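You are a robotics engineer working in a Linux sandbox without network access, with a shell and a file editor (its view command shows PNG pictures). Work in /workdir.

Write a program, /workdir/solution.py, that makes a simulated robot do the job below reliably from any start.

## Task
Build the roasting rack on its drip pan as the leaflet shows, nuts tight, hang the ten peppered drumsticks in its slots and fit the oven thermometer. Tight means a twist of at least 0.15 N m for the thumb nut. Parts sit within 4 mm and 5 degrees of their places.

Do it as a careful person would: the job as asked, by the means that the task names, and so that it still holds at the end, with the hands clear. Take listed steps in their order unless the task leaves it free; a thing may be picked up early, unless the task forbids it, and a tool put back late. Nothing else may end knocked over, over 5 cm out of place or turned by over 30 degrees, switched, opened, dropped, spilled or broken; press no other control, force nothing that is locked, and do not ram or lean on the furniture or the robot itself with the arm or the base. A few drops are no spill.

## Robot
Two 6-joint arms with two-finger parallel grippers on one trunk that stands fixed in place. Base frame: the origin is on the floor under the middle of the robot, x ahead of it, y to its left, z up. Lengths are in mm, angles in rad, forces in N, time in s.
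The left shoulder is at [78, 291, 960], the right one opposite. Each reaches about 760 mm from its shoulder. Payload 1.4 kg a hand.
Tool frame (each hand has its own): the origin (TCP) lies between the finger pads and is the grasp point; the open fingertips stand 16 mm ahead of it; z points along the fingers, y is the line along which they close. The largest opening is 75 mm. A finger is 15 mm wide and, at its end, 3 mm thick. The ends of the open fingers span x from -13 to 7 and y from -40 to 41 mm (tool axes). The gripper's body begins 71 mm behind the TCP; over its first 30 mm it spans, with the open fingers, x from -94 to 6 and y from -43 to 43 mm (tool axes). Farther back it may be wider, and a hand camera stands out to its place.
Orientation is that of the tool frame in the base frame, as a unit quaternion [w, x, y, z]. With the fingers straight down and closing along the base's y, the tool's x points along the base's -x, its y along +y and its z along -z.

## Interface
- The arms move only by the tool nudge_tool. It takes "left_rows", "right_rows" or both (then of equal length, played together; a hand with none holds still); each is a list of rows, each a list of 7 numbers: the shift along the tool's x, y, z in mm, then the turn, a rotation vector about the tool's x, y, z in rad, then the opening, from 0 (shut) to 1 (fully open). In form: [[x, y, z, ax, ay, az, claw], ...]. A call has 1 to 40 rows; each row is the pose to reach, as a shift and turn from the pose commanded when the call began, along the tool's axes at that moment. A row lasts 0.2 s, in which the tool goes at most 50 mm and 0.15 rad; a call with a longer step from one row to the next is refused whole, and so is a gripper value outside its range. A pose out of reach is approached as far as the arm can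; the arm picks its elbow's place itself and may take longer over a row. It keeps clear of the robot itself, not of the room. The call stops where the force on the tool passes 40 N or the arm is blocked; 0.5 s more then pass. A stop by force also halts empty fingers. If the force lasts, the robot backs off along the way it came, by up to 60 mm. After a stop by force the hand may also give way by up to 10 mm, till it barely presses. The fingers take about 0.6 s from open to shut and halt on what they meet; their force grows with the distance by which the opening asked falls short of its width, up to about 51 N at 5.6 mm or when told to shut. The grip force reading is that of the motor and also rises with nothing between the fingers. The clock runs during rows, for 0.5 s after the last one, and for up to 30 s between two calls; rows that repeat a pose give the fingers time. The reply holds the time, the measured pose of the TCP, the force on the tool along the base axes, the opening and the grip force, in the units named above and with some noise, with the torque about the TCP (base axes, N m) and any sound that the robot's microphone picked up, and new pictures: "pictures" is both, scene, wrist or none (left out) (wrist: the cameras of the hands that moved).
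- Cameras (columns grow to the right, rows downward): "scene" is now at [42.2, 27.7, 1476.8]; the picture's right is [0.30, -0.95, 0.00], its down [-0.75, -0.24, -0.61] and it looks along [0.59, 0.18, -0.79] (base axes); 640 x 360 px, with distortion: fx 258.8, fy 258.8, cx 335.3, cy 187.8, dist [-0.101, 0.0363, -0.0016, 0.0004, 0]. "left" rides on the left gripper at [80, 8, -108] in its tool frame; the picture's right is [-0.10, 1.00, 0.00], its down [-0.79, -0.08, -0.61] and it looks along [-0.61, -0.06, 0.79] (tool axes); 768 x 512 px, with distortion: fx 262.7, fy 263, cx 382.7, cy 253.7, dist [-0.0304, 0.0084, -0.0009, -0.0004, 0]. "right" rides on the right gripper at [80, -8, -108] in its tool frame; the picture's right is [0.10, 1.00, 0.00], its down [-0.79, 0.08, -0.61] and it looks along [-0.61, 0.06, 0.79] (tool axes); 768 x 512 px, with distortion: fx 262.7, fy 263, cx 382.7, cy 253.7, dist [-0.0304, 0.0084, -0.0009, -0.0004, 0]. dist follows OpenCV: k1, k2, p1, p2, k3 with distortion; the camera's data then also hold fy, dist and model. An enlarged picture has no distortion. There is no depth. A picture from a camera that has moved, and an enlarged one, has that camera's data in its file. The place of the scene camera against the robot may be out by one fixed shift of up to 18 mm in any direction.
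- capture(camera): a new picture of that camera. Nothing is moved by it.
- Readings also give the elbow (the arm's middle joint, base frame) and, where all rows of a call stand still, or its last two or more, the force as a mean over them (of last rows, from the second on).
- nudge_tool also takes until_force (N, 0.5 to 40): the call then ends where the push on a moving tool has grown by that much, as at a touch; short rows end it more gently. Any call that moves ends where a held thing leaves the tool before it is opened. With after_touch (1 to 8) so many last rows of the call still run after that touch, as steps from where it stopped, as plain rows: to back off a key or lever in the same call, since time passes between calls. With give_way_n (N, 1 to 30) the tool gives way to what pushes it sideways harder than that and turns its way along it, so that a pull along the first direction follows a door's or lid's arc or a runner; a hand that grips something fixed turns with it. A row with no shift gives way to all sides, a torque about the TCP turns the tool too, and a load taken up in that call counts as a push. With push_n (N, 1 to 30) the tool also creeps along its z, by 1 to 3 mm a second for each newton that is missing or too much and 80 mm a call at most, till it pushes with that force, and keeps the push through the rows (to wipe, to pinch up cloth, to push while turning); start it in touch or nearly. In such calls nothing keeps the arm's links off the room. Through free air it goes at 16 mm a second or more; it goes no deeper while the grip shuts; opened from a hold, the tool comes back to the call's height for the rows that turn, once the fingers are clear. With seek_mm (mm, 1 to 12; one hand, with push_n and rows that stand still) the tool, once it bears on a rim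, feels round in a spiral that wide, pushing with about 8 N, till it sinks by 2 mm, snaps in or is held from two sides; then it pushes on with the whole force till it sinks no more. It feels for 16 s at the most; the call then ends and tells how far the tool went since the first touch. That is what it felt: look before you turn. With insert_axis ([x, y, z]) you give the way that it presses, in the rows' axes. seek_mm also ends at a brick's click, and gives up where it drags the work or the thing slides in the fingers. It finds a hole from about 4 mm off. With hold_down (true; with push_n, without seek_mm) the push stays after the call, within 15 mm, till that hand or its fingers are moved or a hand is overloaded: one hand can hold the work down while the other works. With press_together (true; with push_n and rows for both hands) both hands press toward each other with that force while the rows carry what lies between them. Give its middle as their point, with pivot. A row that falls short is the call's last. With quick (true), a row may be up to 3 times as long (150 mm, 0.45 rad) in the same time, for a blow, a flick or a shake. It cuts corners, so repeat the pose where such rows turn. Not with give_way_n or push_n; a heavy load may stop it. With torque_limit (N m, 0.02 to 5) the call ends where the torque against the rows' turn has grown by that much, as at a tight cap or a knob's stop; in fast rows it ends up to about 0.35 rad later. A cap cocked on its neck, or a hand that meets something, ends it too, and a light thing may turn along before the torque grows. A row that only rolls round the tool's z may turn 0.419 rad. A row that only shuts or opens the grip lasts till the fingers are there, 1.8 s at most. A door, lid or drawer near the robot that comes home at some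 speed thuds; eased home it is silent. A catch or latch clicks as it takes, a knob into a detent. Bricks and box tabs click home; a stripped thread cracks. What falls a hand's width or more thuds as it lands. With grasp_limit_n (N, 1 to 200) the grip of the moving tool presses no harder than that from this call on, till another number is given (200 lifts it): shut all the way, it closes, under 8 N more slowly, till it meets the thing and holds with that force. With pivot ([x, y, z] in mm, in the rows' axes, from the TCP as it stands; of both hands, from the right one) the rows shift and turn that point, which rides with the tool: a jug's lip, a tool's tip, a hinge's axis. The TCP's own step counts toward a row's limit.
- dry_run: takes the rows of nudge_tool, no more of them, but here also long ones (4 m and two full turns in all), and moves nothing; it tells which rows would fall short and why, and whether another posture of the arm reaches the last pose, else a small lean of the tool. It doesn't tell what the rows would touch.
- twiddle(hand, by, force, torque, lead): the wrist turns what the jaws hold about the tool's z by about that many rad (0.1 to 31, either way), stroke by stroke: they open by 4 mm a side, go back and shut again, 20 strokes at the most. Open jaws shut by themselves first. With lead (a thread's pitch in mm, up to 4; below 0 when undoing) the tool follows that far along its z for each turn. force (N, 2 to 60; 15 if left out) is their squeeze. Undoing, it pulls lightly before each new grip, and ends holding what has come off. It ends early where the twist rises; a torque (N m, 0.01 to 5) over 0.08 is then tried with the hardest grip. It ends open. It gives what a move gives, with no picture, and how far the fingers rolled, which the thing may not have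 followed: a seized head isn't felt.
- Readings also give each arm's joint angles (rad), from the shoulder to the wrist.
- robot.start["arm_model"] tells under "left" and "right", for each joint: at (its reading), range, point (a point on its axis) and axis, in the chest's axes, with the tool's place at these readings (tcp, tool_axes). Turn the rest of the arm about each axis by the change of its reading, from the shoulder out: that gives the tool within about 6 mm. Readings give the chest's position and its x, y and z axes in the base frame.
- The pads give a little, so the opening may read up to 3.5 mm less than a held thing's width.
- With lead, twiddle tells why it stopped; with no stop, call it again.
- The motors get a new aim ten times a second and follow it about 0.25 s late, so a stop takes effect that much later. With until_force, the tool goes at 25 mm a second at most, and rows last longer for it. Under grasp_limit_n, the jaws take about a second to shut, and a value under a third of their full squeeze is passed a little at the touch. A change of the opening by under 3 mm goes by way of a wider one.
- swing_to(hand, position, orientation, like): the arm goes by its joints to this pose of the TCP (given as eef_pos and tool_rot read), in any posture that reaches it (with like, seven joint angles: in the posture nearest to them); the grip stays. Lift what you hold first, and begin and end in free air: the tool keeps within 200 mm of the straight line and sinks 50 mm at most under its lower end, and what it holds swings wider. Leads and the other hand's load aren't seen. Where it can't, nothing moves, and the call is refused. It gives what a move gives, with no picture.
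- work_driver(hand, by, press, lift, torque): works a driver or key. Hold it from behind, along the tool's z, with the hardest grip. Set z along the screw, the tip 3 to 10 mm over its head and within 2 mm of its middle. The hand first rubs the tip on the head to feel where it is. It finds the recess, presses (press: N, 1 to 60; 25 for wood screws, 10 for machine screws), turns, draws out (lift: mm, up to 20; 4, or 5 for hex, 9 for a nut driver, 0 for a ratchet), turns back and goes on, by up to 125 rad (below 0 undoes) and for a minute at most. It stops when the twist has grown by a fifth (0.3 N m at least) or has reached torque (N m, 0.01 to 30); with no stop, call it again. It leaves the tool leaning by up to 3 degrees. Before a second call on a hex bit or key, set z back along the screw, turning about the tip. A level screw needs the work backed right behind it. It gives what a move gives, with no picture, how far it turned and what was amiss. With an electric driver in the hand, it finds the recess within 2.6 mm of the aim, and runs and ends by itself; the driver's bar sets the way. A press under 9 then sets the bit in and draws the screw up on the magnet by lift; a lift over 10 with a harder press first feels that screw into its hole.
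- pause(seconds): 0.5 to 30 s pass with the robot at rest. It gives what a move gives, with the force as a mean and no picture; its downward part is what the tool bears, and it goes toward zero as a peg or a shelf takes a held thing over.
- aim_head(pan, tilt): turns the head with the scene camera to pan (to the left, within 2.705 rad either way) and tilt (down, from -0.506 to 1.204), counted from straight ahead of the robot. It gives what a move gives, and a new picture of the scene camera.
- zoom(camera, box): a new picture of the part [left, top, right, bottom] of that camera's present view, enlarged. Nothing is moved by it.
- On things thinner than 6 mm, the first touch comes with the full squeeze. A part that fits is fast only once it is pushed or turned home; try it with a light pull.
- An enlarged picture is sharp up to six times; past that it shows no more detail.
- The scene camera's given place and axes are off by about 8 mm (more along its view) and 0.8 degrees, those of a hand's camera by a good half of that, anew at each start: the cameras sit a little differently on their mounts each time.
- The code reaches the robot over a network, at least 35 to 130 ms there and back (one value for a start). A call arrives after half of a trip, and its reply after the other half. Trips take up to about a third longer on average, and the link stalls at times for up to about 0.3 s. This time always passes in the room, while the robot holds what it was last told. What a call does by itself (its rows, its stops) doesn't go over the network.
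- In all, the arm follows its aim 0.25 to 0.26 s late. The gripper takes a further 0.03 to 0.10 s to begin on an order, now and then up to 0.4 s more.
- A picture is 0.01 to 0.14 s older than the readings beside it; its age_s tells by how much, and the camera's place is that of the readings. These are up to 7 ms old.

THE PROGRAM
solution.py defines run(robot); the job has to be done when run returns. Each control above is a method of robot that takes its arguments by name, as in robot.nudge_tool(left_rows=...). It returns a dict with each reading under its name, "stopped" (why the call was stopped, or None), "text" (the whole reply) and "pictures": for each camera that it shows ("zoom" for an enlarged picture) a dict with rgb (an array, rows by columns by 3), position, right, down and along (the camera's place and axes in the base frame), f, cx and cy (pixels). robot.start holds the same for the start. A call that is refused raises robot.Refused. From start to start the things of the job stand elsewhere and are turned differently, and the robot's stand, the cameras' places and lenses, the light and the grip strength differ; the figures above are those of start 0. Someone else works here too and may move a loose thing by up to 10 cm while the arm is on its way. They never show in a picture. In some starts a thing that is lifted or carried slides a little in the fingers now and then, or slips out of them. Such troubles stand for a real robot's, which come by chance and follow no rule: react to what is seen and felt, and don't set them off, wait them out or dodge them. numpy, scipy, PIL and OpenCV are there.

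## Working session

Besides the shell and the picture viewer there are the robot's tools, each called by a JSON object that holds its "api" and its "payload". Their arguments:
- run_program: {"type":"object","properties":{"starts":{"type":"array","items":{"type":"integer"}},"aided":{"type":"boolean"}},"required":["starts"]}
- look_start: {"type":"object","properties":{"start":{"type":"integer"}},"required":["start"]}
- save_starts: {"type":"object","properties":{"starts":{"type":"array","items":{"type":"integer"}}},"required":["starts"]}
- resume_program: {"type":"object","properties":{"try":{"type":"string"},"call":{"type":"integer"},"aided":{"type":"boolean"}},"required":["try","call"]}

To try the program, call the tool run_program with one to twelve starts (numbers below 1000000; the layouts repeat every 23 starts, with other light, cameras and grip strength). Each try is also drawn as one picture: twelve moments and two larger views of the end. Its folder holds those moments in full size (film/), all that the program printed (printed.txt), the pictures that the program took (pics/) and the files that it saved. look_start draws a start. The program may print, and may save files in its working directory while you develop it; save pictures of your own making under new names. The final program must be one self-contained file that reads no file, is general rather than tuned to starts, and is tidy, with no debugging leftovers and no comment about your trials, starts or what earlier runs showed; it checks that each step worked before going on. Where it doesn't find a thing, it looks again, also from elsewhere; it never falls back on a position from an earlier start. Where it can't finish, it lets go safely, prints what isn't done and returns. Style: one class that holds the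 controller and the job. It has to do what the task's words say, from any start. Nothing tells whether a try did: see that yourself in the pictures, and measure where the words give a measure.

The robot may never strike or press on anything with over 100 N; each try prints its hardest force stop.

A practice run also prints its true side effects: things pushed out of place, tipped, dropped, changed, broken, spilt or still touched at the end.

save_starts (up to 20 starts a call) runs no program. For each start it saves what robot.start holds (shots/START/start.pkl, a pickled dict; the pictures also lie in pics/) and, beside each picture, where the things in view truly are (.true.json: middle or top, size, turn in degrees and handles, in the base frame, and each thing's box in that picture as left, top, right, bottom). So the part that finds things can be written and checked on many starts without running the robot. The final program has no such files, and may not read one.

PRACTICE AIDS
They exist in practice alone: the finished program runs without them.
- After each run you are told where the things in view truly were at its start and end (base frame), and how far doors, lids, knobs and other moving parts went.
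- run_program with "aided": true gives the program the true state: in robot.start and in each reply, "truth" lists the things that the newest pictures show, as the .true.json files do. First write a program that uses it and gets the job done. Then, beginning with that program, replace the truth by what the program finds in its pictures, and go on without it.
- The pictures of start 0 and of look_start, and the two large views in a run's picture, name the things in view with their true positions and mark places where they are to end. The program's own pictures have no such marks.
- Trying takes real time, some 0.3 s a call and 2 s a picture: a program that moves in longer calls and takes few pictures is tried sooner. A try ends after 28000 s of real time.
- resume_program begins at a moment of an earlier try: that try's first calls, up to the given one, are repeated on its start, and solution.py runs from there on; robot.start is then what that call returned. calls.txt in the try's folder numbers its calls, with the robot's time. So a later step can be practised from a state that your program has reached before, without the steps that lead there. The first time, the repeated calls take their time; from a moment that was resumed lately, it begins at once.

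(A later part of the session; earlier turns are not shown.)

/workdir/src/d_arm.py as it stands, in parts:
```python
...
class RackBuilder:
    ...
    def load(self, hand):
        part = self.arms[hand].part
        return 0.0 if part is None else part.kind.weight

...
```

```bash
cd /workdir; cat src/g_handle.py src/h_job.py
```

```text
    # Handling

    def backed_off(self, tools, distance):
        """Tool poses drawn back, half along the fingers and half upward."""
        way = UP - tools[..., :3, 2]
        return shifted(tools, distance * way / np.maximum(np.linalg.norm(way, axis=-1, keepdims=True), 1e-6))

    def hold_costs(self, part, poses):
        """For each pose of a part, and each hold of either hand: the cost of that hold, and the tool's pose."""
        kind, holds = part.kind, part.kind.holds
        alike = poses[:, None] @ frame(axes=spin(2, np.arange(kind.alike) * 2 * np.pi / kind.alike))
        tools = alike[:, None] @ holds.tools[:, None]
        widths = np.broadcast_to(holds.widths[:, None], tools.shape[:3])
        likely = (tools[..., 2, 2] < -0.1) & (np.abs(tools[..., 2, 1]) < 0.55) & np.isfinite(holds.costs)[:, None]
        # The camera has to look down on the work, and level jaws are best.
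        awkward = 30 * np.maximum(tools[..., 2, :3] @ CAMERA_AXIS + 0.4, 0) ** 2 + 2 * np.abs(tools[..., 2, 1])
        boxes, results = self.boxes(skip=(part,)), []
        for hand in HANDS:
            costs = np.full(tools.shape[:3], np.inf)
            for k, width in zip(*grid(np.arange(len(poses)), np.unique(holds.widths))):
                chosen = likely[k] & (widths[k] == width)
                if chosen.any():
                    ways = np.stack([tools[k, chosen], shifted(tools[k, chosen], 32 * UP), self.backed_off(tools[k, chosen], 50)], 1)
                    costs[k, chosen] = self.strain(hand, ways, boxes, width + JAW_ROOM) + awkward[k, chosen]
            best = costs.argmin(2)
            results.append((costs.min(2) + holds.costs / 2, np.take_along_axis(tools, best[..., None, None, None], 2)[:, :, 0]))
        return [np.concatenate(each, 1) for each in zip(*results)]

    def next_move(self, part, goal, stops):
        """The first move on a part's way to a goal: the hand, its hold and pose, and where the part goes next.

        Where no one hold serves well from here to the goal, the part is set down at stops and taken anew."""
        holds = part.kind.holds
        (taking,), (tools,) = self.hold_costs(part, part.pose[None])
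        (onward,), (ends,) = self.hold_costs(part, goal[None])
        places, final = np.repeat(goal[None], len(onward), 0), np.ones(len(onward), bool)
        if len(stops) and taking.min() + onward.min() + 2 * REGRASP_COST < (taking + onward).min():
            costs, halts = self.hold_costs(part, stops)
            # A part that is set down one step off its resting tilt settles by itself.
            runs = np.arange(len(onward)).reshape(-1, 36)
            steps = np.array([np.roll(runs, step, 1).ravel() for step in (0, 1, -1)])
            for _ in range(3):
                setting = costs[:, steps] + np.array([0, 3, 3])[:, None] + (costs + onward).min(1)[:, None, None] + REGRASP_COST
                stop, step = np.divmod(setting.reshape(-1, len(onward)).argmin(0), 3)
                better = np.flatnonzero(setting.min((0, 1)) < onward)
                onward[better], places[better], final[better] = setting.min((0, 1))[better], stops[stop[better]], False
                ends[better] = halts[stop[better], steps[step[better], better]]
        best = np.argmin(taking + onward)
        hand, k = divmod(best, len(holds.costs))
        return Record(part=part, hand=HANDS[hand], tool=tools[best], height=holds.heights[k], width=holds.widths[k],
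                      end=ends[best], place=places[best], final=final[best], cost=taking[best] + onward[best])

    def pick_up(self, part, move, force=200):
        """Takes a part as planned; False if it turns out to lie elsewhere."""
        hand, kind = move.hand, part.kind
        arm, planned = self.arms[hand], part.pose
        self.park(HANDS[hand == "left"])
        arm.opening = move.width + JAW_ROOM
        self.travel(hand, self.backed_off(move.tool, 50))
        if not self.close_look(hand, part):
            return False
        change = difference(part.pose, planned)
        tilt = np.cross(planned[:3, 2], part.pose[:3, 2])
        if np.linalg.norm(change[:3]) > 10 or np.linalg.norm(tilt) > 8 * DEG:
            return False
        grip = frame(move.height * UP)
        tool = shifted(move.tool, (part.pose @ grip - planned @ grip)[:3, 3] * [1, 1, 0.5])
        tool = nudged(tool, np.r_[0, 0, 0, 0, 0, change[5] * (kind.alike < 8 or abs(planned[2, 2]) < 0.7)])
        self.slide(hand, self.backed_off(tool, 12), step=16)
        self.slide(hand, tool, step=5)
        self.settle(hand, tool, 1.4)
        width = self.set_jaws(hand, 0, force)
        if not -4.5 < width - move.width < 3 or width < 1:
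            self.set_jaws(hand, move.width + JAW_ROOM)
            self.slide(hand, self.backed_off(self.tool(hand), 50))
            raise Trouble("the fingers shut to %.1f mm on a %s" % (width, kind.name))
        # The pads centre the part and square it up.
        hold = inverse(self.tool(hand)) @ part.pose @ grip
        hold[1, 3] = 0
        squared = hold[1, :3] * ([1, 1, 0] if kind is not LEG else np.abs(hold[1, :3]) > 0.7)
        arm.hold = nudged(hold, np.r_[0, 0, 0, np.cross(hold[:3, :3] @ squared, [0, 1, 0])]) @ inverse(grip)
        arm.part, arm.grip_width, part.pose = part, width, None
        self.slide(hand, shifted(self.tool(hand), 36 * UP), step=8)
        self.check_grip(hand)
        return True

    def check_grip(self, hand):
        arm = self.arms[hand]
        if arm.width < 0.5 * arm.grip_width:
            name = arm.part.kind.name
            self.forget([arm.part])
            arm.part = None
            raise Trouble("a %s slipped out of the fingers" % name)

    def held(self, hand):
        return self.tool(hand) @ self.arms[hand].hold

    def carrying(self, hand, place, tool):
        """The tool pose, near this one, that puts the held part at a place."""
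        arm = self.arms[hand]
        sector = 2 * np.pi / arm.part.kind.alike
        about = (inverse(place) @ tool @ arm.hold)[:2, :2]
        about = np.arctan2(about[1, 0] - about[0, 1], about[0, 0] + about[1, 1])
        about = about if sector < 0.5 else np.round(about / sector) * sector
        return place @ frame(axes=spin(2, about)) @ inverse(arm.hold)

    def let_go(self, hand, pose=None, fitted=False):
        """Opens the fingers, with the arm's push taken off first, and draws the hand back."""
        arm = self.arms[hand]
        self.slide(hand, self.tool(hand), learn=False)
        part, pose = arm.part, self.held(hand) if pose is None else pose
        self.set_jaws(hand, arm.width + JAW_ROOM, 200)
        arm.part, part.pose, part.fitted = None, pose, fitted
        self.slide(hand, self.backed_off(self.tool(hand), 50), step=14)

    def lower(self, hand, tool, beyond, **options):
        """Goes down to a tool pose and presses on by some way; returns how far above the pose the part stays."""
        tip = self.arms[hand].hold[:, 3]
        self.slide(hand, shifted(tool, -beyond * UP), step=4, learn=False, **options)
        return ((self.tool(hand) - tool) @ tip)[2]

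    def stir(self, hand, tool, radius, twist=0.0, turns=3):
        """Feels round a tool pose in a widening spiral, and comes back to it."""
        share = np.linspace(0.03, 1, 10 * turns)
        angle = 2 * np.pi * turns * share + self.random.uniform(0, 2 * np.pi)
        size = np.sqrt(share)[:, None]
        changes = size * np.c_[radius * np.cos(angle), radius * np.sin(angle), np.zeros((len(share), 3)), twist * np.sin(1.6 * angle)]
        poses = [nudged(tool, change) for change in changes] + [nudged(tool, -0.4 * changes[-1]), tool]
        self.follow(hand, self.solve(hand, np.array(poses)), learn=False)

    def mate(self, hand, place, tool, depth, tips=((0, 0, 0),), tolerance=1.0, twist=0.0, enough=None):
        """Lowers the held part to its place, where it has to slip in or over by this depth."""
        arm, enough = self.arms[hand], enough or depth - 2.5
        self.travel(hand, shifted(self.carrying(hand, place, tool), (depth + 14) * UP))
        for attempt in range(5):
            self.check_grip(hand)
            self.check_hold(hand)
            tool = self.carrying(hand, place, tool)
            above = shifted(tool, (depth + 4) * UP)
            self.slide(hand, above, step=5)
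            self.settle(hand, above, tolerance, placed(arm.hold, tips), height=0.3)
            height = self.lower(hand, shifted(tool, depth * UP), 6) + depth
            if height > depth - 3:
                self.stir(hand, shifted(tool, (depth - 7) * UP), 2.5 + attempt, twist)
                height = ((self.tool(hand) - tool) @ arm.hold[:, 3])[2]
            if height < depth - 3:
                tool = shifted(tool, np.clip(difference(self.tool(hand), tool)[:3], -3, 3) * [1, 1, 0])
                height = self.lower(hand, tool, 6)
                if height > depth - enough:
                    self.stir(hand, shifted(tool, -9 * UP), 2.5, twist, turns=2)
                    height = self.lower(hand, tool, 9)
                if height < depth - enough:
                    return
            self.slide(hand, shifted(self.carrying(hand, place, tool), (depth + 10) * UP), step=6, learn=False)
        raise Trouble("a %s does not go into its place" % arm.part.kind.name)

    # The job

    def get_ready(self):
        for hand in HANDS:
            pose = self.tool(hand)
            pose[2, 3] = max(pose[2, 3], 1005)
            self.slide(hand, pose, step=30)
            self.park(hand)
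        self.find_site()
        self.obstacles = {
            "ground": [block((-240, -620, 600), (600, 620, TABLE_TOP)), block((-170, -440, 700), (170, 440, MAT_TOP))],
            "pan": [block((-166.5, -92.5, 700), (166.5, 92.5, PAN_FLOOR))]
                   + [block((-166.5, y - 2, 700), (166.5, y + 2, PAN_RIM)) for y in (-90.5, 90.5)]
                   + [block((x - 2, -92.5, 700), (x + 2, 92.5, PAN_RIM)) for x in (-164.5, 164.5)],
            "sockets": [block((*corner - 10.5, 750), (*corner + 10.5, SOCKET_TOP)) for corner in CORNERS],
            "leaflet": [block((212, -230, 700), (400, 230, 1010))],
            "robot": robot_boxes(inverse(self.site) @ frame(np.mean(list(SHOULDER.values()), 0)))}
        self.overview((PLATE, DRUMSTICK, LEG, POST, NUT, THERMOMETER))
        self.obstacles["holders"] = [box(leg.pose @ frame((0, 0, 9)), (12, 12, 9)) for leg in self.known(LEG) if leg.pose[2, 2] > 0.9]
        self.obstacles["unexplored"] = [block((-210, -600, 700), (600, 600, 920))]
        for hand in HANDS:
            self.calibrate(hand)
            self.park(hand)
        del self.obstacles["unexplored"]
        self.obstacles["robot"] = robot_boxes(frame(np.mean([self.shoulder(hand)[:3, 3] for hand in HANDS], 0), self.site[:3, :3].T))

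    def bring(self, kind, goal, stops):
        """Picks up a part with a hold that serves at the goal; returns the hand and the tool's pose there."""
        for _ in range(8):
            move = min((self.next_move(part, goal, stops(part)) for part in self.known(kind)), key=lambda each: each.cost, default=None)
            if move is None or move.cost == np.inf:
                raise Trouble("no %s is within reach" % kind.name)
            if not self.pick_up(move.part, move):
                continue
            if move.final:
                return move.hand, move.end
            if kind is LEG and move.place[2, 2] > 0.9:
                self.mate(move.hand, move.place, move.end, SOCKET_TOP - PAN_FLOOR)
                self.let_go(move.hand, move.place)
            else:
                self.set_down(move.hand, move.end, move.place)
        raise Trouble("a %s cannot be got into a hold that serves" % kind.name)

    def set_down(self, hand, tool, place):
        self.travel(hand, shifted(tool, 25 * UP))
        self.check_grip(hand)
        self.look(hand)
        self.lower(hand, tool, 3)
        self.let_go(hand, place)

    def fit_leg(self, corner):
        def stops(part):
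            taken = [leg.pose[:2, 3] for leg in self.parts if leg.kind is LEG and leg.pose is not None]
            return np.array([frame((*other, PAN_FLOOR)) for other in CORNERS
                             if all(np.linalg.norm(other - place) > 10 for place in taken + [corner])])

        goal = frame((*corner, PAN_FLOOR))
        hand, tool = self.bring(LEG, goal, stops)
        self.mate(hand, goal, tool, SOCKET_TOP - PAN_FLOOR)
        self.let_go(hand, goal, fitted=True)

    def fit_plate(self):
        goal = frame(PLATE_TOP * UP)
        hand, tool = self.bring(PLATE, goal, lambda part: ())
        self.mate(hand, goal, tool, STUD_LENGTH, np.c_[CORNERS, np.zeros(4)], twist=0.012)
        self.let_go(hand, goal, fitted=True)
```

```bash
cd /workdir; cat dev/dbg.py dev/x4.py dev/load.py dev/mock.py dev/mk.py dev/ed.py; ls runs | tail -30
```

```text
import pickle, base64, zlib, time, traceback, os
np.set_printoptions(precision=1,suppress=True,linewidth=170)
def dots(view,X,k=1,col=(0,255,0),im=None,r=6):
    im=cv2.resize(view.image,None,fx=k,fy=k,interpolation=cv2.INTER_CUBIC) if im is None else im
    for u in (project(view,np.asarray(X)[:,:3])+0.5)*k-0.5:
        if np.abs(u).max()<5000: cv2.circle(im,(int(round(u[0]*8)),int(round(u[1]*8))),r,col,-1,cv2.LINE_AA,3)
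    return im
LAY={0: [440, 495, 635, -286], 1: [440, 395, 609, -346], 2: [440, 495, 635, -196], 3: [440, 395, 619, -311], 4: [440, 445, 530, -255], 5: [490, 495, 289, -444], 6: [390, 395, 541, -346], 7: [390, 495, 269, -222], 8: [490, 395, 669, -457], 9: [490, 395, 657, -372], 10: [490, 345, 781, -470], 11: [490, 345, 324, -424], 12: [490, 295, 326, -383], 13: [490, 395, 496, -505], 14: [440, 345, 269, -382], 15: [490, 295, 571, -380], 16: [490, 345, 766, -437], 17: [490, 395, 683, -329], 18: [390, 445, 606, -130], 19: [490, 345, 670, -356]}
class Debug(RackBuilder):
    def layout(s):
        k=np.array([v for nm in('plate','therm') for v in ([t['centre'] for t in s.truth if nm in t['name']]+[[np.nan]*3])[0][:2]])
        n=min(LAY,key=lambda n:np.nansum(np.abs(k-LAY[n]))); return n if np.nansum(np.abs(k-LAY[n]))<6 else -1
    def __init__(s,robot):
        s.n=0; s.t=0; s.tag=''; s.pending=[]; s.logf=open('log.txt','w'); os.makedirs('v',exist_ok=True); s.truth={}
        RackBuilder.__init__(s,robot)
        s.note(robot.start)
        for st in RESUME:
            st=pickle.loads(zlib.decompress(base64.b64decode(st)))
            if all(np.linalg.norm(st['arms'][h].read[:3,3]-robot.start[h+'_eef_pos'])<1.5 for h in HANDS) and abs(st['t']-robot.start['t'])<60:
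                s.__dict__.update(st); s.note(robot.start); s.say('resumed at',s.n)
                for p in s.parts: p.kind=globals()[p.kind.upper()]
                break
        else:
            assert not RESUME or robot.start['t']<1,'no state'
    def say(s,*a):
        print('[%d %.0fs]'%(s.n,s.t),*a,file=s.logf,flush=True)
    def note(s,r):
        s.t=r.get('t',s.t)
        if r.get('truth'): s.truth=r['truth']
        return RackBuilder.note(s,r)
    def call(s,control,**k):
        s.flush()
        r=RackBuilder.call(s,control,**k); s.n+=1
        extra=[l for l in r['text'].split('\n') if l and not l.startswith(('t:','left_','right_','chest','head','left joints allow','right joints allow','picture','Picture'))]
        if control not in('capture','zoom','aim_head') and (r.get('stopped') or extra): s.say('  !',control,r.get('stopped'),extra)
        return r
    def keep(s,v,cam):
        s.pending.append((v,cam,s.n,s.tag)); return v
    def flush(s):
        for v,cam,n,tag in s.pending:
            d=dict(png=cv2.imencode('.jpg',v.image[...,::-1],[1,97])[1],focal=v.focal,centre=v.centre,pose=v.pose,cam=cam,tag=tag,t=s.t,mask=None if v.mask is None else cv2.imencode('.png',v.mask)[1])
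            if cam in HANDS: a=s.arms[cam]; d.update(tool=s.tool(cam),width=a.width,hold=None if a.part is None else (a.part.kind.name,a.hold))
            d['parts']=[(p.kind.name,p.pose) for p in s.parts if p.pose is not None]
            pickle.dump(d,open('v/%04d.pkl'%n,'wb'))
        s.pending=[]
    def picture(s,c): return s.keep(RackBuilder.picture(s,c),c)
    def enlarged(s,c,*a,**k): return s.keep(RackBuilder.enlarged(s,c,*a,**k),c)
    def panorama(s,*a,**k): return s.keep(RackBuilder.panorama(s,*a,**k),'scene')
    def desc(s,k,p): return '%s t%.0f y%.0f'%(middle_of(k,p).round(1),np.arccos(np.clip(p[2,2],-1,1))/DEG,np.arctan2(p[1,2],p[0,2])/DEG)
    def overview(s,kinds):
        RackBuilder.overview(s,kinds)
        for k in kinds: s.say('stock',k.name,' '.join(s.desc(k,p.pose)+' %.2f'%p.score for p in s.known(k)))
    def pick_up(s,part,move,*a,**k):
        s.tag=part.kind.name
        s.say('PICK',move.hand,part.kind.name,s.desc(part.kind,part.pose),'h',move.height,'q',(s.solve(move.hand,move.tool)/DEG).round(),'->',move.place[:3,3].round(),'t%d'%(np.arccos(move.place[2,2])/DEG),(s.solve(move.hand,move.end)/DEG).round(),'%.1f'%move.cost)
        r=RackBuilder.pick_up(s,part,move,*a,**k); s.rep(move.hand,'  picked %s'%r); return r
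    def close_look(s,hand,part):
        r=RackBuilder.close_look(s,hand,part); s.say('  close',r,s.desc(part.kind,part.pose)); return r
    def check_hold(s,hand,*a,**k):
        h=s.arms[hand].hold; f=RackBuilder.check_hold(s,hand,*a,**k); d=difference(f.pose,h)
        s.say('  hold',f.hits,'%.2f'%f.share,d[:3],d[3:]/DEG); return f
    def lower(s,hand,*a,**k):
        r=RackBuilder.lower(s,hand,*a,**k); s.say('  lower %.1f'%r,s.held(hand)[:3,3],'F',s.arms[hand].force); return r
    def stir(s,hand,*a,**k):
        RackBuilder.stir(s,hand,*a,**k); s.say('  stir',s.held(hand)[:3,3] if s.arms[hand].part else '','F',s.arms[hand].force)
    def true(s,name):
        out=[]
        for t in s.truth:
            if name in t['name']: out.append((placed(inverse(s.site),[t['centre']])[0].round(1).tolist(),t['yaw'],t['tilt']))
        return out
    def survey(s,target=None):
        v=RackBuilder.survey(s,target); return v if target is None else s.keep(v,'scene')
    def learn_errors(s,hand,slopes,fit):
        T=s.tool(hand); RackBuilder.learn_errors(s,hand,slopes,fit); d=difference(s.tool(hand),T)
        s.say('  look',hand,fit.hits,'%.2f'%fit.share,d[:3],d[3:]/DEG)
    def look(s,hand,*a,**k):
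        v=RackBuilder.look(s,hand,*a,**k)
        if not v.matched: s.say('  look',hand,'UNMATCHED')
        return v
    def settle(s,hand,*a,**k):
        n=s.n; m=RackBuilder.settle(s,hand,*a,**k); s.say('  settle',hand,s.n-n,'%.2f'%m); return m
    def rep(s,hand,tag,goal=None):
        a=s.arms[hand]; T=s.tool(hand); d=None if goal is None else difference(T,goal)
        s.say(tag,hand,T[:3,3],*(() if goal is None else ('off',d[:3],d[3:]/DEG)),'lead',(s.lead(hand)*1000).round(),'F',a.force,'T',(a.torque*100).round(),'w',a.width)
    def checkpoint(s,name):
        s.call('pause',seconds=0.5)
        st={k:v for k,v in s.__dict__.items() if k not in('robot','logf','pending','truth')}
        for p in s.parts: p.kind=p.kind.name
        blob=pickle.dumps(st)
        for p in s.parts: p.kind=globals()[p.kind.upper()]
        open('cp_%s.txt'%name,'w').write(base64.b64encode(zlib.compress(blob)).decode()); s.say('CHECKPOINT',name,s.n)
def run(robot):
    t0=time.time(); s=Debug(robot)
    try: experiment(s)
    except Exception:
        s.say(traceback.format_exc()); print(traceback.format_exc()[-300:])
    s.flush(); s.say('END real %.0f cpu %.0f'%(time.time()-t0,time.process_time()))
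def screw_test(s,goal,mode):
    h='right'; a=s.arms[h]
    holds=NUT.holds; keep=holds.costs.copy(); holds.costs=np.where(holds.tools[:,2,2]<-0.999,keep,np.inf)
    s.forget([p for p in s.known(NUT) if p.pose[2,2]<0.9 or p.score<0.5])
    h,tool=s.bring(NUT,goal,lambda p:()); holds.costs=keep; a=s.arms[h]
    tool=s.carrying(h,goal,tool); s.travel(h,shifted(tool,30*UP)); s.check_hold(h)
    top=TOP[0]
    tool=s.carrying(h,goal,tool); above=shifted(tool,(top+4)*UP); s.slide(h,above,step=5); s.settle(h,above,0.7,[a.hold[:3,3]],6,0.3)
    def see(tag):
        s.tag=tag; v=s.picture(h); s.enlarged(h,v,goal[:3,3]+np.vstack([np.eye(3),-np.eye(3)])*22+12*UP); s.rep(h,tag); s.say('    nut',s.held(h)[:3,3]-goal[:3,3])
    see('above')
    s.lower(h,shifted(tool,top*UP),7); see('pressed')
    s.stir(h,shifted(tool,(top-7)*UP),2.5); see('stirred')
    s.checkpoint('on')
    if mode==0:
        for k in range(7):
            r=s.call('twiddle',hand=h,by=[3.2,6.3,12.6,12.6,25,25,12][k],lead=1.0,torque=0.2,force=15); a.in_step=False; see('tw%d'%k)
    else:
        base=tool[:3,:3]; q=s.joints(h); base=base@spin(2,-q[5])
        def at(roll,z): return frame(goal[:3,3]*[1,1,0]+z*UP,base@spin(2,roll))
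        for k in range(16):
            if k:
                s.set_jaws(h,38); s.slide(h,at(-1.6,zn),step=40); s.settle(h,at(-1.6,zn),1.5); s.set_jaws(h,0,15); see('regrip%d'%k) if k%3==1 else None
            r0=-1.6 if k else q[5]; z=s.tool(h)[2,3]
            s.follow(h,s.solve(h,np.array([at(r,z-3) for r in np.arange(r0,1.65,0.14)])),learn=False); s.rep(h,'stroke%d'%k); zn=s.tool(h)[2,3]
        s.set_jaws(h,38); see('end')
    a.part=None; s.slide(h,shifted(s.tool(h),60*UP))
TOP=[13]
def drum_test(s,forces):
    h='right'; a=s.arms[h]
    ds=sorted([p for p in s.known(DRUMSTICK) if p.pose[1,3]<0],key=lambda p:p.pose[0,3])
    for part,force in zip(ds,forces):
        for _ in range(3):
            home=part.pose; K=placed(part.pose,[(0,0,8)])[0]; yaw=np.arctan2(home[1,2],home[0,2])
            tool=frame(K,pointing(yaw,10*DEG))@frame((0,0,-8))
            move=Record(hand=h,tool=tool,height=8,width=28,end=tool,place=home,final=True,cost=0)
            if s.pick_up(part,move,force): break
        s.say('FORCE',force,'w',a.grip_width)
        def see(tag):
            s.tag=tag; s.survey(); s.rep(h,tag); T=s.tool(h)[:3,3]; s.say('    ',min(s.true('drum'),key=lambda t:np.linalg.norm(np.subtract(t[0],T))))
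        for dz,dy in ((40,-15),(35,-30),(40,-30)):
            s.slide(h,shifted(s.tool(h),(0,dy,dz)),step=10)
        see('rest'); v=s.picture(h); s.enlarged(h,v,s.tool(h)[:3,3]+np.vstack([np.eye(3),-np.eye(3)])*40-25*UP)
        for dz,dy in ((-45,0),(-25,35),(-35,25),(-42,15)):
            s.slide(h,shifted(s.tool(h),(0,dy,dz)),step=10)
        s.set_jaws(h,50); a.part=None; part.pose=home
        s.slide(h,shifted(s.tool(h),(0,0,100)))
def body_test(s):
    h='right'; a=s.arms[h]; out=[]
    for q0 in ([0.5,0.3,1.6,1.0,0,0],[-0.2,0.3,1.6,1.0,0,0],[1.0,0.3,1.6,1.0,0,0]):
        q0=np.array(q0); s.travel(h,q0); q0=joints_for(shifted(a.command,-SHOULDER[h])); n=0
        while n<220:
            r=s.random.uniform
            T=frame((r(150,300),r(-480,100),r(755,940)),pointing(r(-1.8,1.8),r(-0.6,0.8))@spin(0,r(-0.3,0.3)))
            q=joints_for(shifted(T,-SHOULDER[h]))
            if joint_margin(q)<0.08 or abs(q[0]-q0[0])>0.6: continue
            qs=q0+(q-q0)*(np.linspace(0,1,41)[1:,None]**0.5); rel=inverse(a.command)@shifted(link_frames(qs)[-1],SHOULDER[h]); n+=1
            try: t=s.robot.dry_run(right_rows=np.c_[rel[:,:3,3],turn_of(rel[:,:3,:3]),np.ones(40)].tolist())['text']
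            except s.robot.Refused as e: t='REFUSED '+str(e)
            out.append((qs,t))
    pickle.dump(out,open('body.pkl','wb'))
def experiment(s):
    n=s.layout(); mode={4:'N0',2:'N1',9:'N1',0:'B',13:'D'}.get(n,'L')
    s.get_ready(); s.say('site',s.site[:3,3],n,mode); s.checkpoint('ready')
    if mode=='L':
        for c in CORNERS: s.fit_leg(c); s.survey(); s.say(s.true('leg'))
        s.checkpoint('legs'); s.fit_plate(); s.survey(); s.say(s.true('plate')); s.checkpoint('plate')
        s.overview((NUT,THERMOMETER)); screw_test(s,frame((-143,-45,PLATE_TOP)),n%2)
    elif mode[0]=='N':
        leg=min(s.known(LEG),key=lambda p:p.pose[0,3]-p.pose[1,3]); h='right'
        s.travel(h,frame(leg.pose[:3,3]+205*UP,pointing(0,0))); s.close_look(h,leg); TOP[0]=16
        screw_test(s,frame(placed(leg.pose,[(0,0,150)])[0]),int(mode[1]))
    elif mode=='B': body_test(s)
    else: drum_test(s,(3,4.5,6,7.5))
import glob,pickle,sys,json,time
sys.path.insert(0,'/workdir/dev')
from mont import mont
_src=''.join(open(f).read() for f in sorted(glob.glob('/workdir/src/[a-y]_*.py')))
exec(compile(_src,'src','exec'))
np.set_printoptions(precision=2,suppress=True,linewidth=170)
def truth0(s):
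    return json.load(open(f'/workdir/shots/{s}/pics/000_scene.true.json'))['things']
def dots(view,X,k=1,col=(0,255,0),im=None,r=6):
    im=cv2.resize(view.image,None,fx=k,fy=k,interpolation=cv2.INTER_CUBIC) if im is None else im
    for u in (project(view,np.asarray(X)[:,:3])+0.5)*k-0.5:
        if np.abs(u).max()<5000: cv2.circle(im,(int(round(u[0]*8)),int(round(u[1]*8))),r,col,-1,cv2.LINE_AA,3)
    return im
class Fake:
    def __init__(s,start): s.start=start; s.next=None
    def __getattr__(s,n):
        if n.startswith('__'): raise AttributeError(n)
        return lambda **k:s.next
def V(run,n):
    d=pickle.load(open(glob.glob(f'/workdir/runs/{run}/v/{n:04d}.pkl')[0],'rb')); im=np.ascontiguousarray(cv2.imdecode(d['png'],1)[...,::-1])
    v=make_view(dict(rgb=im,f=d['focal'],cx=d['centre'][0],cy=d['centre'][1]),d['pose'])
    v.__dict__.update({k:d[k] for k in d if k in('cam','tag','tool','width','t','hold','parts')}); v.n=n
    if d['mask'] is not None: v.mask=cv2.imdecode(d['mask'],0)
    return v
def VS(run,tag=None):
    out=[]
    for f in sorted(glob.glob(f'/workdir/runs/{run}/v/*.pkl')):
        d=pickle.load(open(f,'rb'))
        if tag is None or tag in d['tag']: out.append((int(f[-8:-4]),d['cam'],d['tag'],round(d['focal'])))
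    return out
def CP(run,name):
    import base64,zlib
    b=RackBuilder.__new__(RackBuilder); b.__dict__.update(pickle.loads(zlib.decompress(base64.b64decode(open(glob.glob(f'/workdir/runs/{run}/cp_{name}.txt')[0]).read()))))
    for p in getattr(b,'parts',[]): p.kind=globals()[p.kind.upper()]
    return b
def label(v,im=None):
    im=(v.image if im is None else im).copy(); cv2.putText(im,'%d %s'%(v.n,v.tag),(30,22),0,0.7,(0,255,0),2); return im
def outline_on(v,kind,pose,im,col=(0,255,0),k=1):
    return dots(v,edges_at(pose,kind.outline(placed(inverse(pose),[v.pose[:3,3]])[0],2.5)),k,col,im,r=6)
def drawn(v):
    im=v.image.copy()
    for name,p in v.parts: outline_on(v,globals()[name.upper()],p,im)
    if getattr(v,'hold',None): outline_on(v,globals()[v.hold[0].upper()],v.tool@v.hold[1],im,(0,255,255))
    return label(v,im)
from load import *
from t23 import desc
PANS={0:(440,130),1:(440,30),2:(440,130),3:(440,30),4:(440,80),5:(490,130),6:(390,30),7:(390,130),8:(490,30),9:(490,30),10:(490,-20),11:(490,-20),12:(490,-70),13:(490,30),14:(440,-20),15:(490,-70),16:(490,-20),17:(490,30),18:(390,80),19:(490,-20)}
class MockRobot:
    class Refused(Exception): pass
    def __init__(s):
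        s.start=pickle.load(open('/workdir/shots/0/start.pkl','rb')); s.t=0; s.n=0; s.w={h:75. for h in HANDS}; s.between={h:0 for h in HANDS}
        s.pose={h:frame(s.start[h+'_eef_pos'],Rotation.from_quat(np.roll(s.start[h+'_tool_rot'],-1)).as_matrix()) for h in HANDS}
    def reply(s):
        r=dict(t=s.t,stopped=None,text=''); s.n+=1
        for h in HANDS:
            r.update({h+'_eef_pos':s.pose[h][:3,3],h+'_tool_rot':np.roll(Rotation.from_matrix(s.pose[h][:3,:3]).as_quat(),1),h+'_gripper_width':s.w[h],h+'_ft_force':[0,0,0],h+'_wrist_torque':[0,0,0]})
        return r
    def nudge_tool(s,**k):
        for h in HANDS:
            rows=k.get(h+'_rows')
            if rows:
                rows=np.array(rows); assert len(rows)<=40 and np.isfinite(rows).all()
                s.pose[h]=s.pose[h]@frame(rows[-1,:3],turn(rows[-1,3:6])); s.w[h]=max(rows[-1,6]*75,s.between[h]); s.t+=0.2*len(rows)+0.6
        return s.reply()
    def pause(s,seconds): s.t+=seconds; return s.reply()
    def swing_to(s,**k): return s.reply()
friction_play=lambda t:0*t
import load; load.friction_play=friction_play
class Mock(RackBuilder):
    quiet=False
    def __init__(s,n,nuts=()):
        RackBuilder.__init__(s,MockRobot()); s.n=n; s.nuts=nuts; s.pics=0
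        for a in s.arms.values(): a.errors[18:24]=0
    def say(s,*a):
        if not s.quiet: print('   [%ds]'%s.robot.t,*a)
    def find_site(s): s.site=frame((*PANS[s.n],0))
    def calibrate(s,h): pass
    def look(s,h,*a,**k): s.pics+=1
    def close_look(s,h,p,*a,**k): s.pics+=2; return True
    def check_hold(s,*a,**k): s.pics+=2; return Record(share=1)
    def settle(s,*a,**k): return 0
    def overview(s,kinds):
        if s.parts: return
        def add(k,p): s.parts.append(Record(kind=k,pose=p,fitted=False))
        add(PLATE,frame((0,365,764.5))); add(POST,frame((116,-367,750)))
        for x in(-35,30):
            for y in(-335,-400): add(LEG,frame((x,y,750)))
        for x in(-141,-65,-3,73,134):
            for k in(-1,1): add(DRUMSTICK,posed(DRUMSTICK,np.array([x,k*232,768.5]),spin(2,-k*np.pi/2)@spin(1,93*DEG)))
        for x,y,t,yaw in s.nuts:
            g=750 if abs(x)<170 and abs(y)<440 else 740
            add(NUT,posed(NUT,np.array([x,y,g+{0:10,180:5,90:12}[t]]),spin(2,yaw*DEG)@spin(1,t*DEG)))
        t=[t for t in truth0(s.n) if 'therm' in t['name']][0]; A=spin(2,(t['yaw']+180)*DEG)@spin(1,t['tilt']*DEG)
        add(THERMOMETER,frame(np.array(t['centre'])-[*PANS[s.n],0]-40*A[:,2],A))
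    def pick_up(s,part,move,*a,**k):
        s.robot.between[move.hand]=move.width-1
        s.say('pick',move.hand,part.kind.name,desc(part),'h',move.height,'q',(s.solve(move.hand,move.tool)/DEG).round(),'->',(move.place[:3,3]).round(),'t%d'%(np.arccos(move.place[2,2])/DEG),(s.solve(move.hand,move.end)/DEG).round(),'%.1f'%move.cost)
        return RackBuilder.pick_up(s,part,move,*a,**k)
NUTS={1:[(82,-337,0,0),(136,-315,0,0),(-19,-474,0,0),(-85,-493,0,0)],5:[(-141,-326,0,0),(68,-303,0,0),(-57,-443,0,0),(197,-372,180,0)],7:[(175,-331,0,0),(90,-476,0,0),(-20,-486,0,0),(-181,-415,90,180)],
      10:[(-42,-491,0,0),(-176,-448,0,0),(180,-400,0,0),(85,-395,0,0)],16:[(79,-320,0,0),(-129,-481,0,0),(64,-458,0,0),(-2,-399,0,0)],18:[(132,-307,0,0),(134,-444,0,0),(-121,-408,0,0),(0,-445,0,0)]}
if __name__=='__main__':
  for n in map(int,sys.argv[1:]):
    t=time.time(); b=Mock(n,NUTS.get(n,())); print(n,PANS[n])
    try:
        b.get_ready()
        for c in CORNERS: b.fit_leg(c)
        b.fit_plate()
    except Trouble as e: print('   TROUBLE',e)
    print('   sim %ds calls %d cpu %ds'%(b.robot.t,b.robot.n,time.time()-t))
import sys,glob
src=''.join(open(f).read() for f in sorted(glob.glob('/workdir/src/[a-y]_*.py')))
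if len(sys.argv)==1: out=src+open('/workdir/src/z_run.py').read()
else:
    st=[open(f).read() for p in sys.argv[2:] for f in glob.glob('/workdir/runs/'+p)]
    out=src+'RESUME=%r\n'%st+open('/workdir/dev/dbg.py').read()+open('/workdir/dev/'+sys.argv[1]).read()
compile(out,'solution.py','exec'); open('/workdir/solution.py','w').write(out)
import time; print(time.strftime('%H:%M'),len(out.split('\n')),'lines')
def sub(f,a,b,cnt=1):
    f='/workdir/src/'+f if '/' not in f else f
    s=open(f).read(); assert a in s,(f,a); open(f,'w').write(s.replace(a,b) if cnt==0 else s.replace(a,b,cnt))
def swap(f,start,end,new):
    f='/workdir/src/'+f if '/' not in f else f
    s=open(f).read(); i=s.index(start); j=s.index(end,i+1) if end else len(s); open(f,'w').write(s[:i]+new+s[j:])
006_start1
006_start2
006_start3
007_start1
007_start10
007_start16
007_start18
007_start5
007_start7
008_start1
009_start1
010_start1
010_start10
010_start12
010_start3
010_start4
010_start5
010_start6
010_start7
010_start9
011_start0
011_start1
011_start10
011_start12
011_start13
011_start2
011_start4
011_start5
011_start6
011_start7
```

View /workdir/start0/pics/000_scene.png

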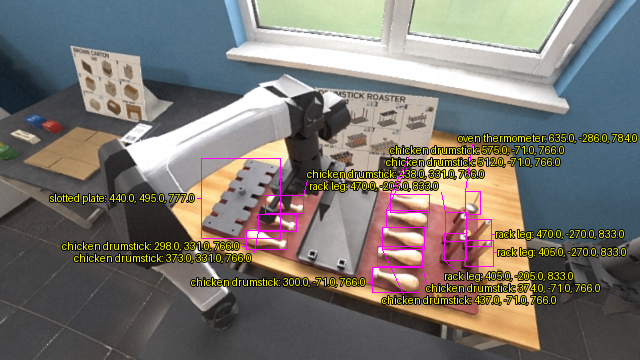

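```bash
cd /workdir; ls runs/011_start1 runs/011_start2; cat runs/011_start2/log.txt | tail -40 | cut -c1-260; echo; cat runs/011_start4/log.txt | tail -32 | cut -c1-300
```

```text
runs/011_start1:
calls.txt
cp_legs.txt
cp_ready.txt
film
film.png
log.txt
pics
printed.txt
solution.py
v

runs/011_start2:
calls.txt
cp_on.txt
cp_ready.txt
film
film.png
log.txt
pics
printed.txt
solution.py
v
[252 328s]   ! nudge_tool None ['right hand out of reach, approached as far as the arm can: row 3 (row 3: joint 6 at its end (1 is at the shoulder); short by 14.0 mm and 0.087 rad)']
[254 330s]   ! nudge_tool None ['right hand out of reach, approached as far as the arm can: row 4 (row 4: joint 6 at its end (1 is at the shoulder); short by 2.0 mm and 0.07 rad)']
[254 330s]   settle right 8 132.97
[258 334s] regrip13 right [-160.3 -292.4 1016.5] lead [ 2.  7. -5. -0. -0.  4.] F [ 0.5 -0.4  0. ] T [-2. -1.  2.] w 0.0
[258 334s]     nut [-124.6   44.3   94. ]
[259 335s]   ! nudge_tool None ['right hand out of reach, approached as far as the arm can: row 1 (row 1: joint 6 at its end (1 is at the shoulder); short by 6.0 mm and 0.14 rad)']
[259 335s] stroke13 right [-159.1 -291.1 1015.9] lead [0. 0. 0. 0. 0. 0.] F [-0.3  0.7 -0.5] T [1. 1. 5.] w 0.0
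[262 338s]   ! nudge_tool None ['right hand out of reach, approached as far as the arm can: row 2 (row 2: joint 6 at its end (1 is at the shoulder); short by 4.0 mm and 0.087 rad)']
[264 340s]   ! nudge_tool None ['right hand out of reach, approached as far as the arm can: row 4 (row 4: joint 6 at its end (1 is at the shoulder); short by 3.0 mm and 0.07 rad)']
[266 342s]   ! nudge_tool None ['right hand out of reach, approached as far as the arm can: row 4 (row 4: joint 6 at its end (1 is at the shoulder); short by 3.0 mm and 0.07 rad)']
[268 345s]   ! nudge_tool None ['right hand out of reach, approached as far as the arm can: row 4 (row 4: joint 6 at its end (1 is at the shoulder); short by 2.0 mm and 0.07 rad)']
[270 347s]   ! nudge_tool None ['right hand out of reach, approached as far as the arm can: row 4 (row 4: joint 6 at its end (1 is at the shoulder); short by 12.0 mm and 0.105 rad)']
[270 347s]   settle right 8 158.52
[273 351s]   ! nudge_tool None ['right hand out of reach, approached as far as the arm can: row 1 (row 1: joint 6 at its end (1 is at the shoulder); short by 6.0 mm and 0.122 rad)']
[273 351s] stroke14 right [-170.  -261.2 1037.4] lead [0. 0. 0. 0. 0. 0.] F [0.1 1.4 0.1] T [-1. -1.  3.] w 0.0
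[276 354s]   ! nudge_tool None ['right hand out of reach, approached as far as the arm can: row 2 (row 2: joint 6 at its end (1 is at the shoulder); short by 4.0 mm and 0.087 rad)']
[278 356s]   ! nudge_tool None ['right hand out of reach, approached as far as the arm can: row 4 (row 4: joint 6 at its end (1 is at the shoulder); short by 2.0 mm and 0.07 rad)']
[280 358s]   ! nudge_tool None ['right hand out of reach, approached as far as the arm can: row 4 (row 4: joint 6 at its end (1 is at the shoulder); short by 2.0 mm and 0.07 rad)']
[282 360s]   ! nudge_tool None ['right hand out of reach, approached as far as the arm can: row 4 (row 4: joint 6 at its end (1 is at the shoulder); short by 2.0 mm and 0.07 rad)']
[284 363s]   ! nudge_tool None ['right hand out of reach, approached as far as the arm can: row 4 (row 4: joint 6 at its end (1 is at the shoulder); short by 2.0 mm and 0.07 rad)']
[284 363s]   settle right 8 130.47
[287 367s]   ! nudge_tool None ['right hand out of reach, approached as far as the arm can: row 1 (row 1: joint 6 at its end (1 is at the shoulder); short by 5.0 mm and 0.122 rad)']
[287 367s] stroke15 right [-155.1 -286.1 1039.4] lead [0. 0. 0. 0. 0. 0.] F [-0.3  1.1  0.1] T [0. 1. 6.] w 0.0
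[291 369s] end right [-156.6 -286.4 1039.7] lead [-1.  7. -5.  1. -2.  2.] F [ 0.3 -0.4  1.1] T [-2. -3.  1.] w 37.9
[291 369s]     nut [-118.7   51.7  117.6]
[291 369s] Traceback (most recent call last):
  File "solution.py", line 1507, in run
    try: experiment(s)
         ~~~~~~~~~~^^^
  File "solution.py", line 1582, in experiment
    screw_test(s,frame(placed(leg.pose,[(0,0,150)])[0]),int(mode[1]))
    ~~~~~~~~~~^^^^^^^^^^^^^^^^^^^^^^^^^^^^^^^^^^^^^^^^^^^^^^^^^^^^^^^
  File "solution.py", line 1537, in screw_test
    a.part=None; s.slide(h,shifted(s.tool(h),60*UP))
                 ~~~~~~~^^^^^^^^^^^^^^^^^^^^^^^^^^^^
  File "solution.py", line 888, in slide
    raise Trouble("a line leaves the %s arm's reach" % hand)
<run_path>.Trouble: a line leaves the right arm's reach

[291 369s] END real 648 cpu 45

[56 111s]   settle right 0 0.57
[58 111s] above right [ -37.6 -335.4  941.3] lead [  5. -18.   8. -12.  12.  -8.] F [8.3 0.5 2.3] T [ 9. 12. -5.] w 21.4
[58 111s]     nut [-0.4  1.  19.7]
[59 112s]   lower -6.1 [ -35.7 -335.7  910.1] F [0.1 0.1 2.1]
[61 112s] pressed right [ -37.6 -336.2  931.2] lead [ -5.  12.   9. -14.   7.   6.] F [0.1 0.1 2.1] T [4. 7. 4.] w 21.4
[61 112s]     nut [-0.3  0.1  9.6]
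[62 119s]   stir [ -37.  -335.6  908.1] F [ 1.7 -0.7 -0.4]
[64 119s] stirred right [ -38.7 -336.1  929.2] lead [ 5.  5. -6.  3. 10.  9.] F [ 1.7 -0.7 -0.4] T [10.  4.  5.] w 21.4
[64 119s]     nut [-1.7  0.2  7.6]
[65 121s] CHECKPOINT on 65
[66 192s]   ! twiddle None ['fingers rolled: 1.623', 'strokes: 5']
[68 192s] tw0 right [ -35.9 -335.1  900.6] lead [  103.   190.  -386.   184.    14. -1894.] F [-1.8  0.1  0.1] T [-1. -2. -3.] w 75.0
[68 192s]     nut [  2.1   0.  -20.9]
[69 218s]   ! twiddle the arm has no room for the strokes ['fingers rolled: 0.052', 'strokes: 3', 'stopped: the arm has no room for the strokes']
[71 218s] tw1 right [ -32.8 -338.   897.5] lead [  113.   170.  -373.   184.    15. -1891.] F [2.7 0.8 0.7] T [-2. -1. -1.] w 20.6
[71 218s]     nut [  5.1  -2.9 -24. ]
[72 242s]   ! twiddle the arm has no room for the strokes ['fingers rolled: 0.052', 'strokes: 3', 'stopped: the arm has no room for the strokes']
[74 242s] tw2 right [ -36.5 -341.1  887.5] lead [  125.   155.  -395.   200.    22. -1889.] F [ 3.3  1.3 -0.1] T [-1. -2.  0.] w 17.9
[74 242s]     nut [  0.9  -5.9 -34.2]
[75 271s]   ! twiddle the grip shut on nothing ['fingers rolled: 0.035', 'strokes: 2', 'stopped: the grip shut on nothing']
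[77 271s] tw3 right [ -41.7 -342.4  875.7] lead [  129.   143.  -428.   229.    23. -1889.] F [-0.9  0.2  1.3] T [2. 5. 0.] w 0.0
[77 271s]     nut [ -4.7  -7.2 -46. ]
[78 273s]   ! twiddle the jaws are shut, and hold nothing ['fingers rolled: 0.0', 'strokes: 0', 'stopped: the jaws are shut, and hold nothing']
[80 273s] tw4 right [ -41.8 -342.4  875.6] lead [  129.   142.  -428.   229.    23. -1889.] F [ 0.6 -0.2  0.9] T [4. 4. 3.] w 0.0
[80 273s]     nut [ -4.7  -7.2 -46.1]
[81 276s]   ! twiddle the jaws are shut, and hold nothing ['fingers rolled: 0.0', 'strokes: 0', 'stopped: the jaws are shut, and hold nothing']
[83 276s] tw5 right [ -41.8 -342.4  875.5] lead [  129.   142.  -429.   229.    23. -1889.] F [1.2 0.  0.7] T [0. 5. 3.] w 0.0
[83 276s]     nut [ -4.7  -7.2 -46.2]
[84 278s]   ! twiddle the jaws are shut, and hold nothing ['fingers rolled: 0.0', 'strokes: 0', 'stopped: the jaws are shut, and hold nothing']
[86 278s] tw6 right [ -41.9 -342.4  875.5] lead [  129.   142.  -429.   229.    23. -1889.] F [0.7 0.3 0.9] T [0. 6. 0.] w 0.0
[86 278s]     nut [ -4.8  -7.2 -46.2]
[88 281s] END real 579 cpu 36
```

```bash
cd /workdir; grep -n "stirred" -A22 runs/011_start2/log.txt | cut -c1-300; sed -n 60,75p runs/011_start2/calls.txt | cut -c1-300; python -c "
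import pickle
s=pickle.load(open('shots/0/start.pkl','rb'))
import pprint; pprint.pprint(s['arm_model']['right']); print(s['text'][:1500])"
```

```text
39:[66 127s] stirred right [ -38.  -335.9  929.4] lead [ -0. -17.  -6.  -6. -10.   3.] F [ 1.  -0.5 -1.3] T [-8. -2.  1.] w 21.4
40-[66 127s]     nut [-1.8  0.9  7.1]
41-[67 128s] CHECKPOINT on 67
42-[68 131s] stroke0 right [ -41.7 -340.8  928.7] lead [ -3.  -4.   2. -43. -31.  14.] F [-1.2 -1.3  2.6] T [-26.  15.  13.] w 21.3
43-[70 134s]   ! nudge_tool None ['right hand out of reach, approached as far as the arm can: row 6 (row 6: joint 6 at its end (1 is at the shoulder); short by 2.0 mm and 0.07 rad)']
44-[72 136s]   ! nudge_tool None ['right hand out of reach, approached as far as the arm can: row 3 (row 3: joint 6 at its end (1 is at the shoulder); short by 1.0 mm and 0.07 rad)']
45-[74 138s]   ! nudge_tool None ['right hand out of reach, approached as far as the arm can: row 2 (row 2: joint 6 at its end (1 is at the shoulder); short by 6.0 mm and 0.035 rad)']
46-[76 140s]   ! nudge_tool None ['right hand out of reach, approached as far as the arm can: row 2 (row 2: joint 6 at its end (1 is at the shoulder); short by 5.0 mm and 0.035 rad)']
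47-[78 142s]   ! nudge_tool None ['right hand out of reach, approached as far as the arm can: row 2 (row 2: joint 6 at its end (1 is at the shoulder); short by 4.0 mm and 0.017 rad)']
48-[78 142s]   settle right 8 11.92
49-[82 144s] regrip1 right [ -45.7 -337.6  935.9] lead [  4.   8. -10.   5.   2.   4.] F [ 0.4 -0.4 -0.1] T [-3.  4.  1.] w 22.8
50-[82 144s]     nut [-8.4 -2.  13.6]
51-[83 145s]   ! nudge_tool None ['right hand out of reach, approached as far as the arm can: row 1 (row 1: joint 6 at its end (1 is at the shoulder); short by 1.0 mm and 0.14 rad)']
52-[83 145s] stroke1 right [ -44.6 -336.4  935.2] lead [0. 0. 0. 0. 0. 0.] F [-0.2  0.2  0.4] T [-1.  1. -3.] w 22.8
53-[86 148s]   ! nudge_tool None ['right hand out of reach, approached as far as the arm can: row 2 (row 2: joint 6 at its end (1 is at the shoulder); short by 2.0 mm and 0.105 rad)']
54-[88 150s]   ! nudge_tool None ['right hand out of reach, approached as far as the arm can: row 2 (row 2: joint 6 at its end (1 is at the shoulder); short by 4.0 mm and 0.017 rad)']
55-[90 152s]   ! nudge_tool None ['right hand out of reach, approached as far as the arm can: row 4 (row 4: joint 6 at its end (1 is at the shoulder); short by 3.0 mm and 0.087 rad)']
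56-[92 154s]   ! nudge_tool None ['right hand out of reach, approached as far as the arm can: row 2 (row 2: joint 6 at its end (1 is at the shoulder); short by 4.0 mm and 0.017 rad)']
57-[94 156s]   ! nudge_tool None ['right hand out of reach, approached as far as the arm can: row 3 (row 3: joint 6 at its end (1 is at the shoulder); short by 5.0 mm and 0.07 rad)']
58-[94 156s]   settle right 8 21.35
59-[97 160s]   ! nudge_tool None ['right hand out of reach, approached as far as the arm can: row 1 (row 1: joint 6 at its end (1 is at the shoulder); short by 1.0 mm and 0.14 rad)']
60-[97 160s] stroke2 right [ -46.  -323.1  947.3] lead [0. 0. 0. 0. 0. 0.] F [ 0.2  0.7 -0.3] T [-2. -7.  3.] w 0.0
61-[100 163s]   ! nudge_tool None ['right hand out of reach, approached as far as the arm can: row 2 (row 2: joint 6 at its end (1 is at the shoulder); short by 1.0 mm and 0.105 rad)']
60 118.5 s zoom
61 119.9 s nudge_tool
62 120.0 s capture
63 120.0 s zoom
64 127.1 s nudge_tool
65 127.1 s capture
66 127.2 s zoom
67 128.3 s pause
68 131.3 s nudge_tool
69 132.3 s nudge_tool
70 134.1 s nudge_tool
71 134.9 s swing_to
72 136.1 s nudge_tool
73 136.9 s swing_to
74 137.9 s nudge_tool
75 138.7 s swing_to
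{'at': [-0.45745, 0.09669, 0.0, 1.78146, 1.27043, 1.58005, -0.45396],
 'axis': [[0.0, 0.0, 1.0],
          [0.4416, 0.8972, 0.0],
          [0.0, 0.0, 0.0],
          [0.4416, 0.8972, 0.0],
          [0.4416, 0.8972, 0.0],
          [-0.8972, 0.4416, 0.007],
          [-0.0103, -0.0052, -0.9999]],
 'point': [[60.0, -300.0, -40.9],
           [78.0, -308.8, 0.0],
           [78.0, -308.8, 0.0],
           [100.8, -320.1, 262.8],
           [326.6, -431.2, 245.8],
           [361.6, -448.5, 171.6],
           [325.8, -431.2, 136.5]],
 'range': [[-2.58309, 3.01942],
           [-1.53589, 2.05949],
           [0.0, 0.0],
           [0.03491, 3.05433],
           [-1.53589, 1.53589],
           [0.03491, 3.10669],
           [-2.05949, 2.05949]],
 'slides': [False, False, False, False, False, False, False],
 'tcp': [280.4, -431.7, 6.0],
 'tool_axes': [[-0.9999, 0.0034, 0.0103],
               [0.0033, 1.0, -0.0052],
               [-0.0103, -0.0052, -0.9999]]}
t: 0.0
left_eef_pos: [287.0, 171.1, 1030.1]
left_tool_rot: [0.002, 0.002, 1.0, -0.003]
left_ft_force: [-0.1, -0.1, -0.2]
left_wrist_torque: [0.02, 0.04, -0.01]
left_gripper_width: 74.9
left_grip_force: 0.1
left_joint angles: [0.442, 0.119, 0.0, 1.501, 1.517, 1.566, 0.438]
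left_elbow: [106.0, 277.8, 1222.1]
right_eef_pos: [280.5, -431.5, 966.0]
right_tool_rot: [-0.005, 0.002, 1.0, -0.002]
right_ft_force: [-0.1, 0.5, -0.1]
right_wrist_torque: [-0.01, 0.0, -0.01]
right_gripper_width: 74.9
right_grip_force: 0.2
right_joint angles: [-0.457, 0.096, 0.0, 1.782, 1.271, 1.58, -0.454]
right_elbow: [101.0, -319.9, 1223.1]
chest position: [0.1, 0.1, 960.0]
chest axes: [[1.0, 0.0004, 0.0], [-0.0004, 1.0, 0.0], [0.0, 0.0, 1.0]]
head pan, tilt: [0.304, 0.909]
```

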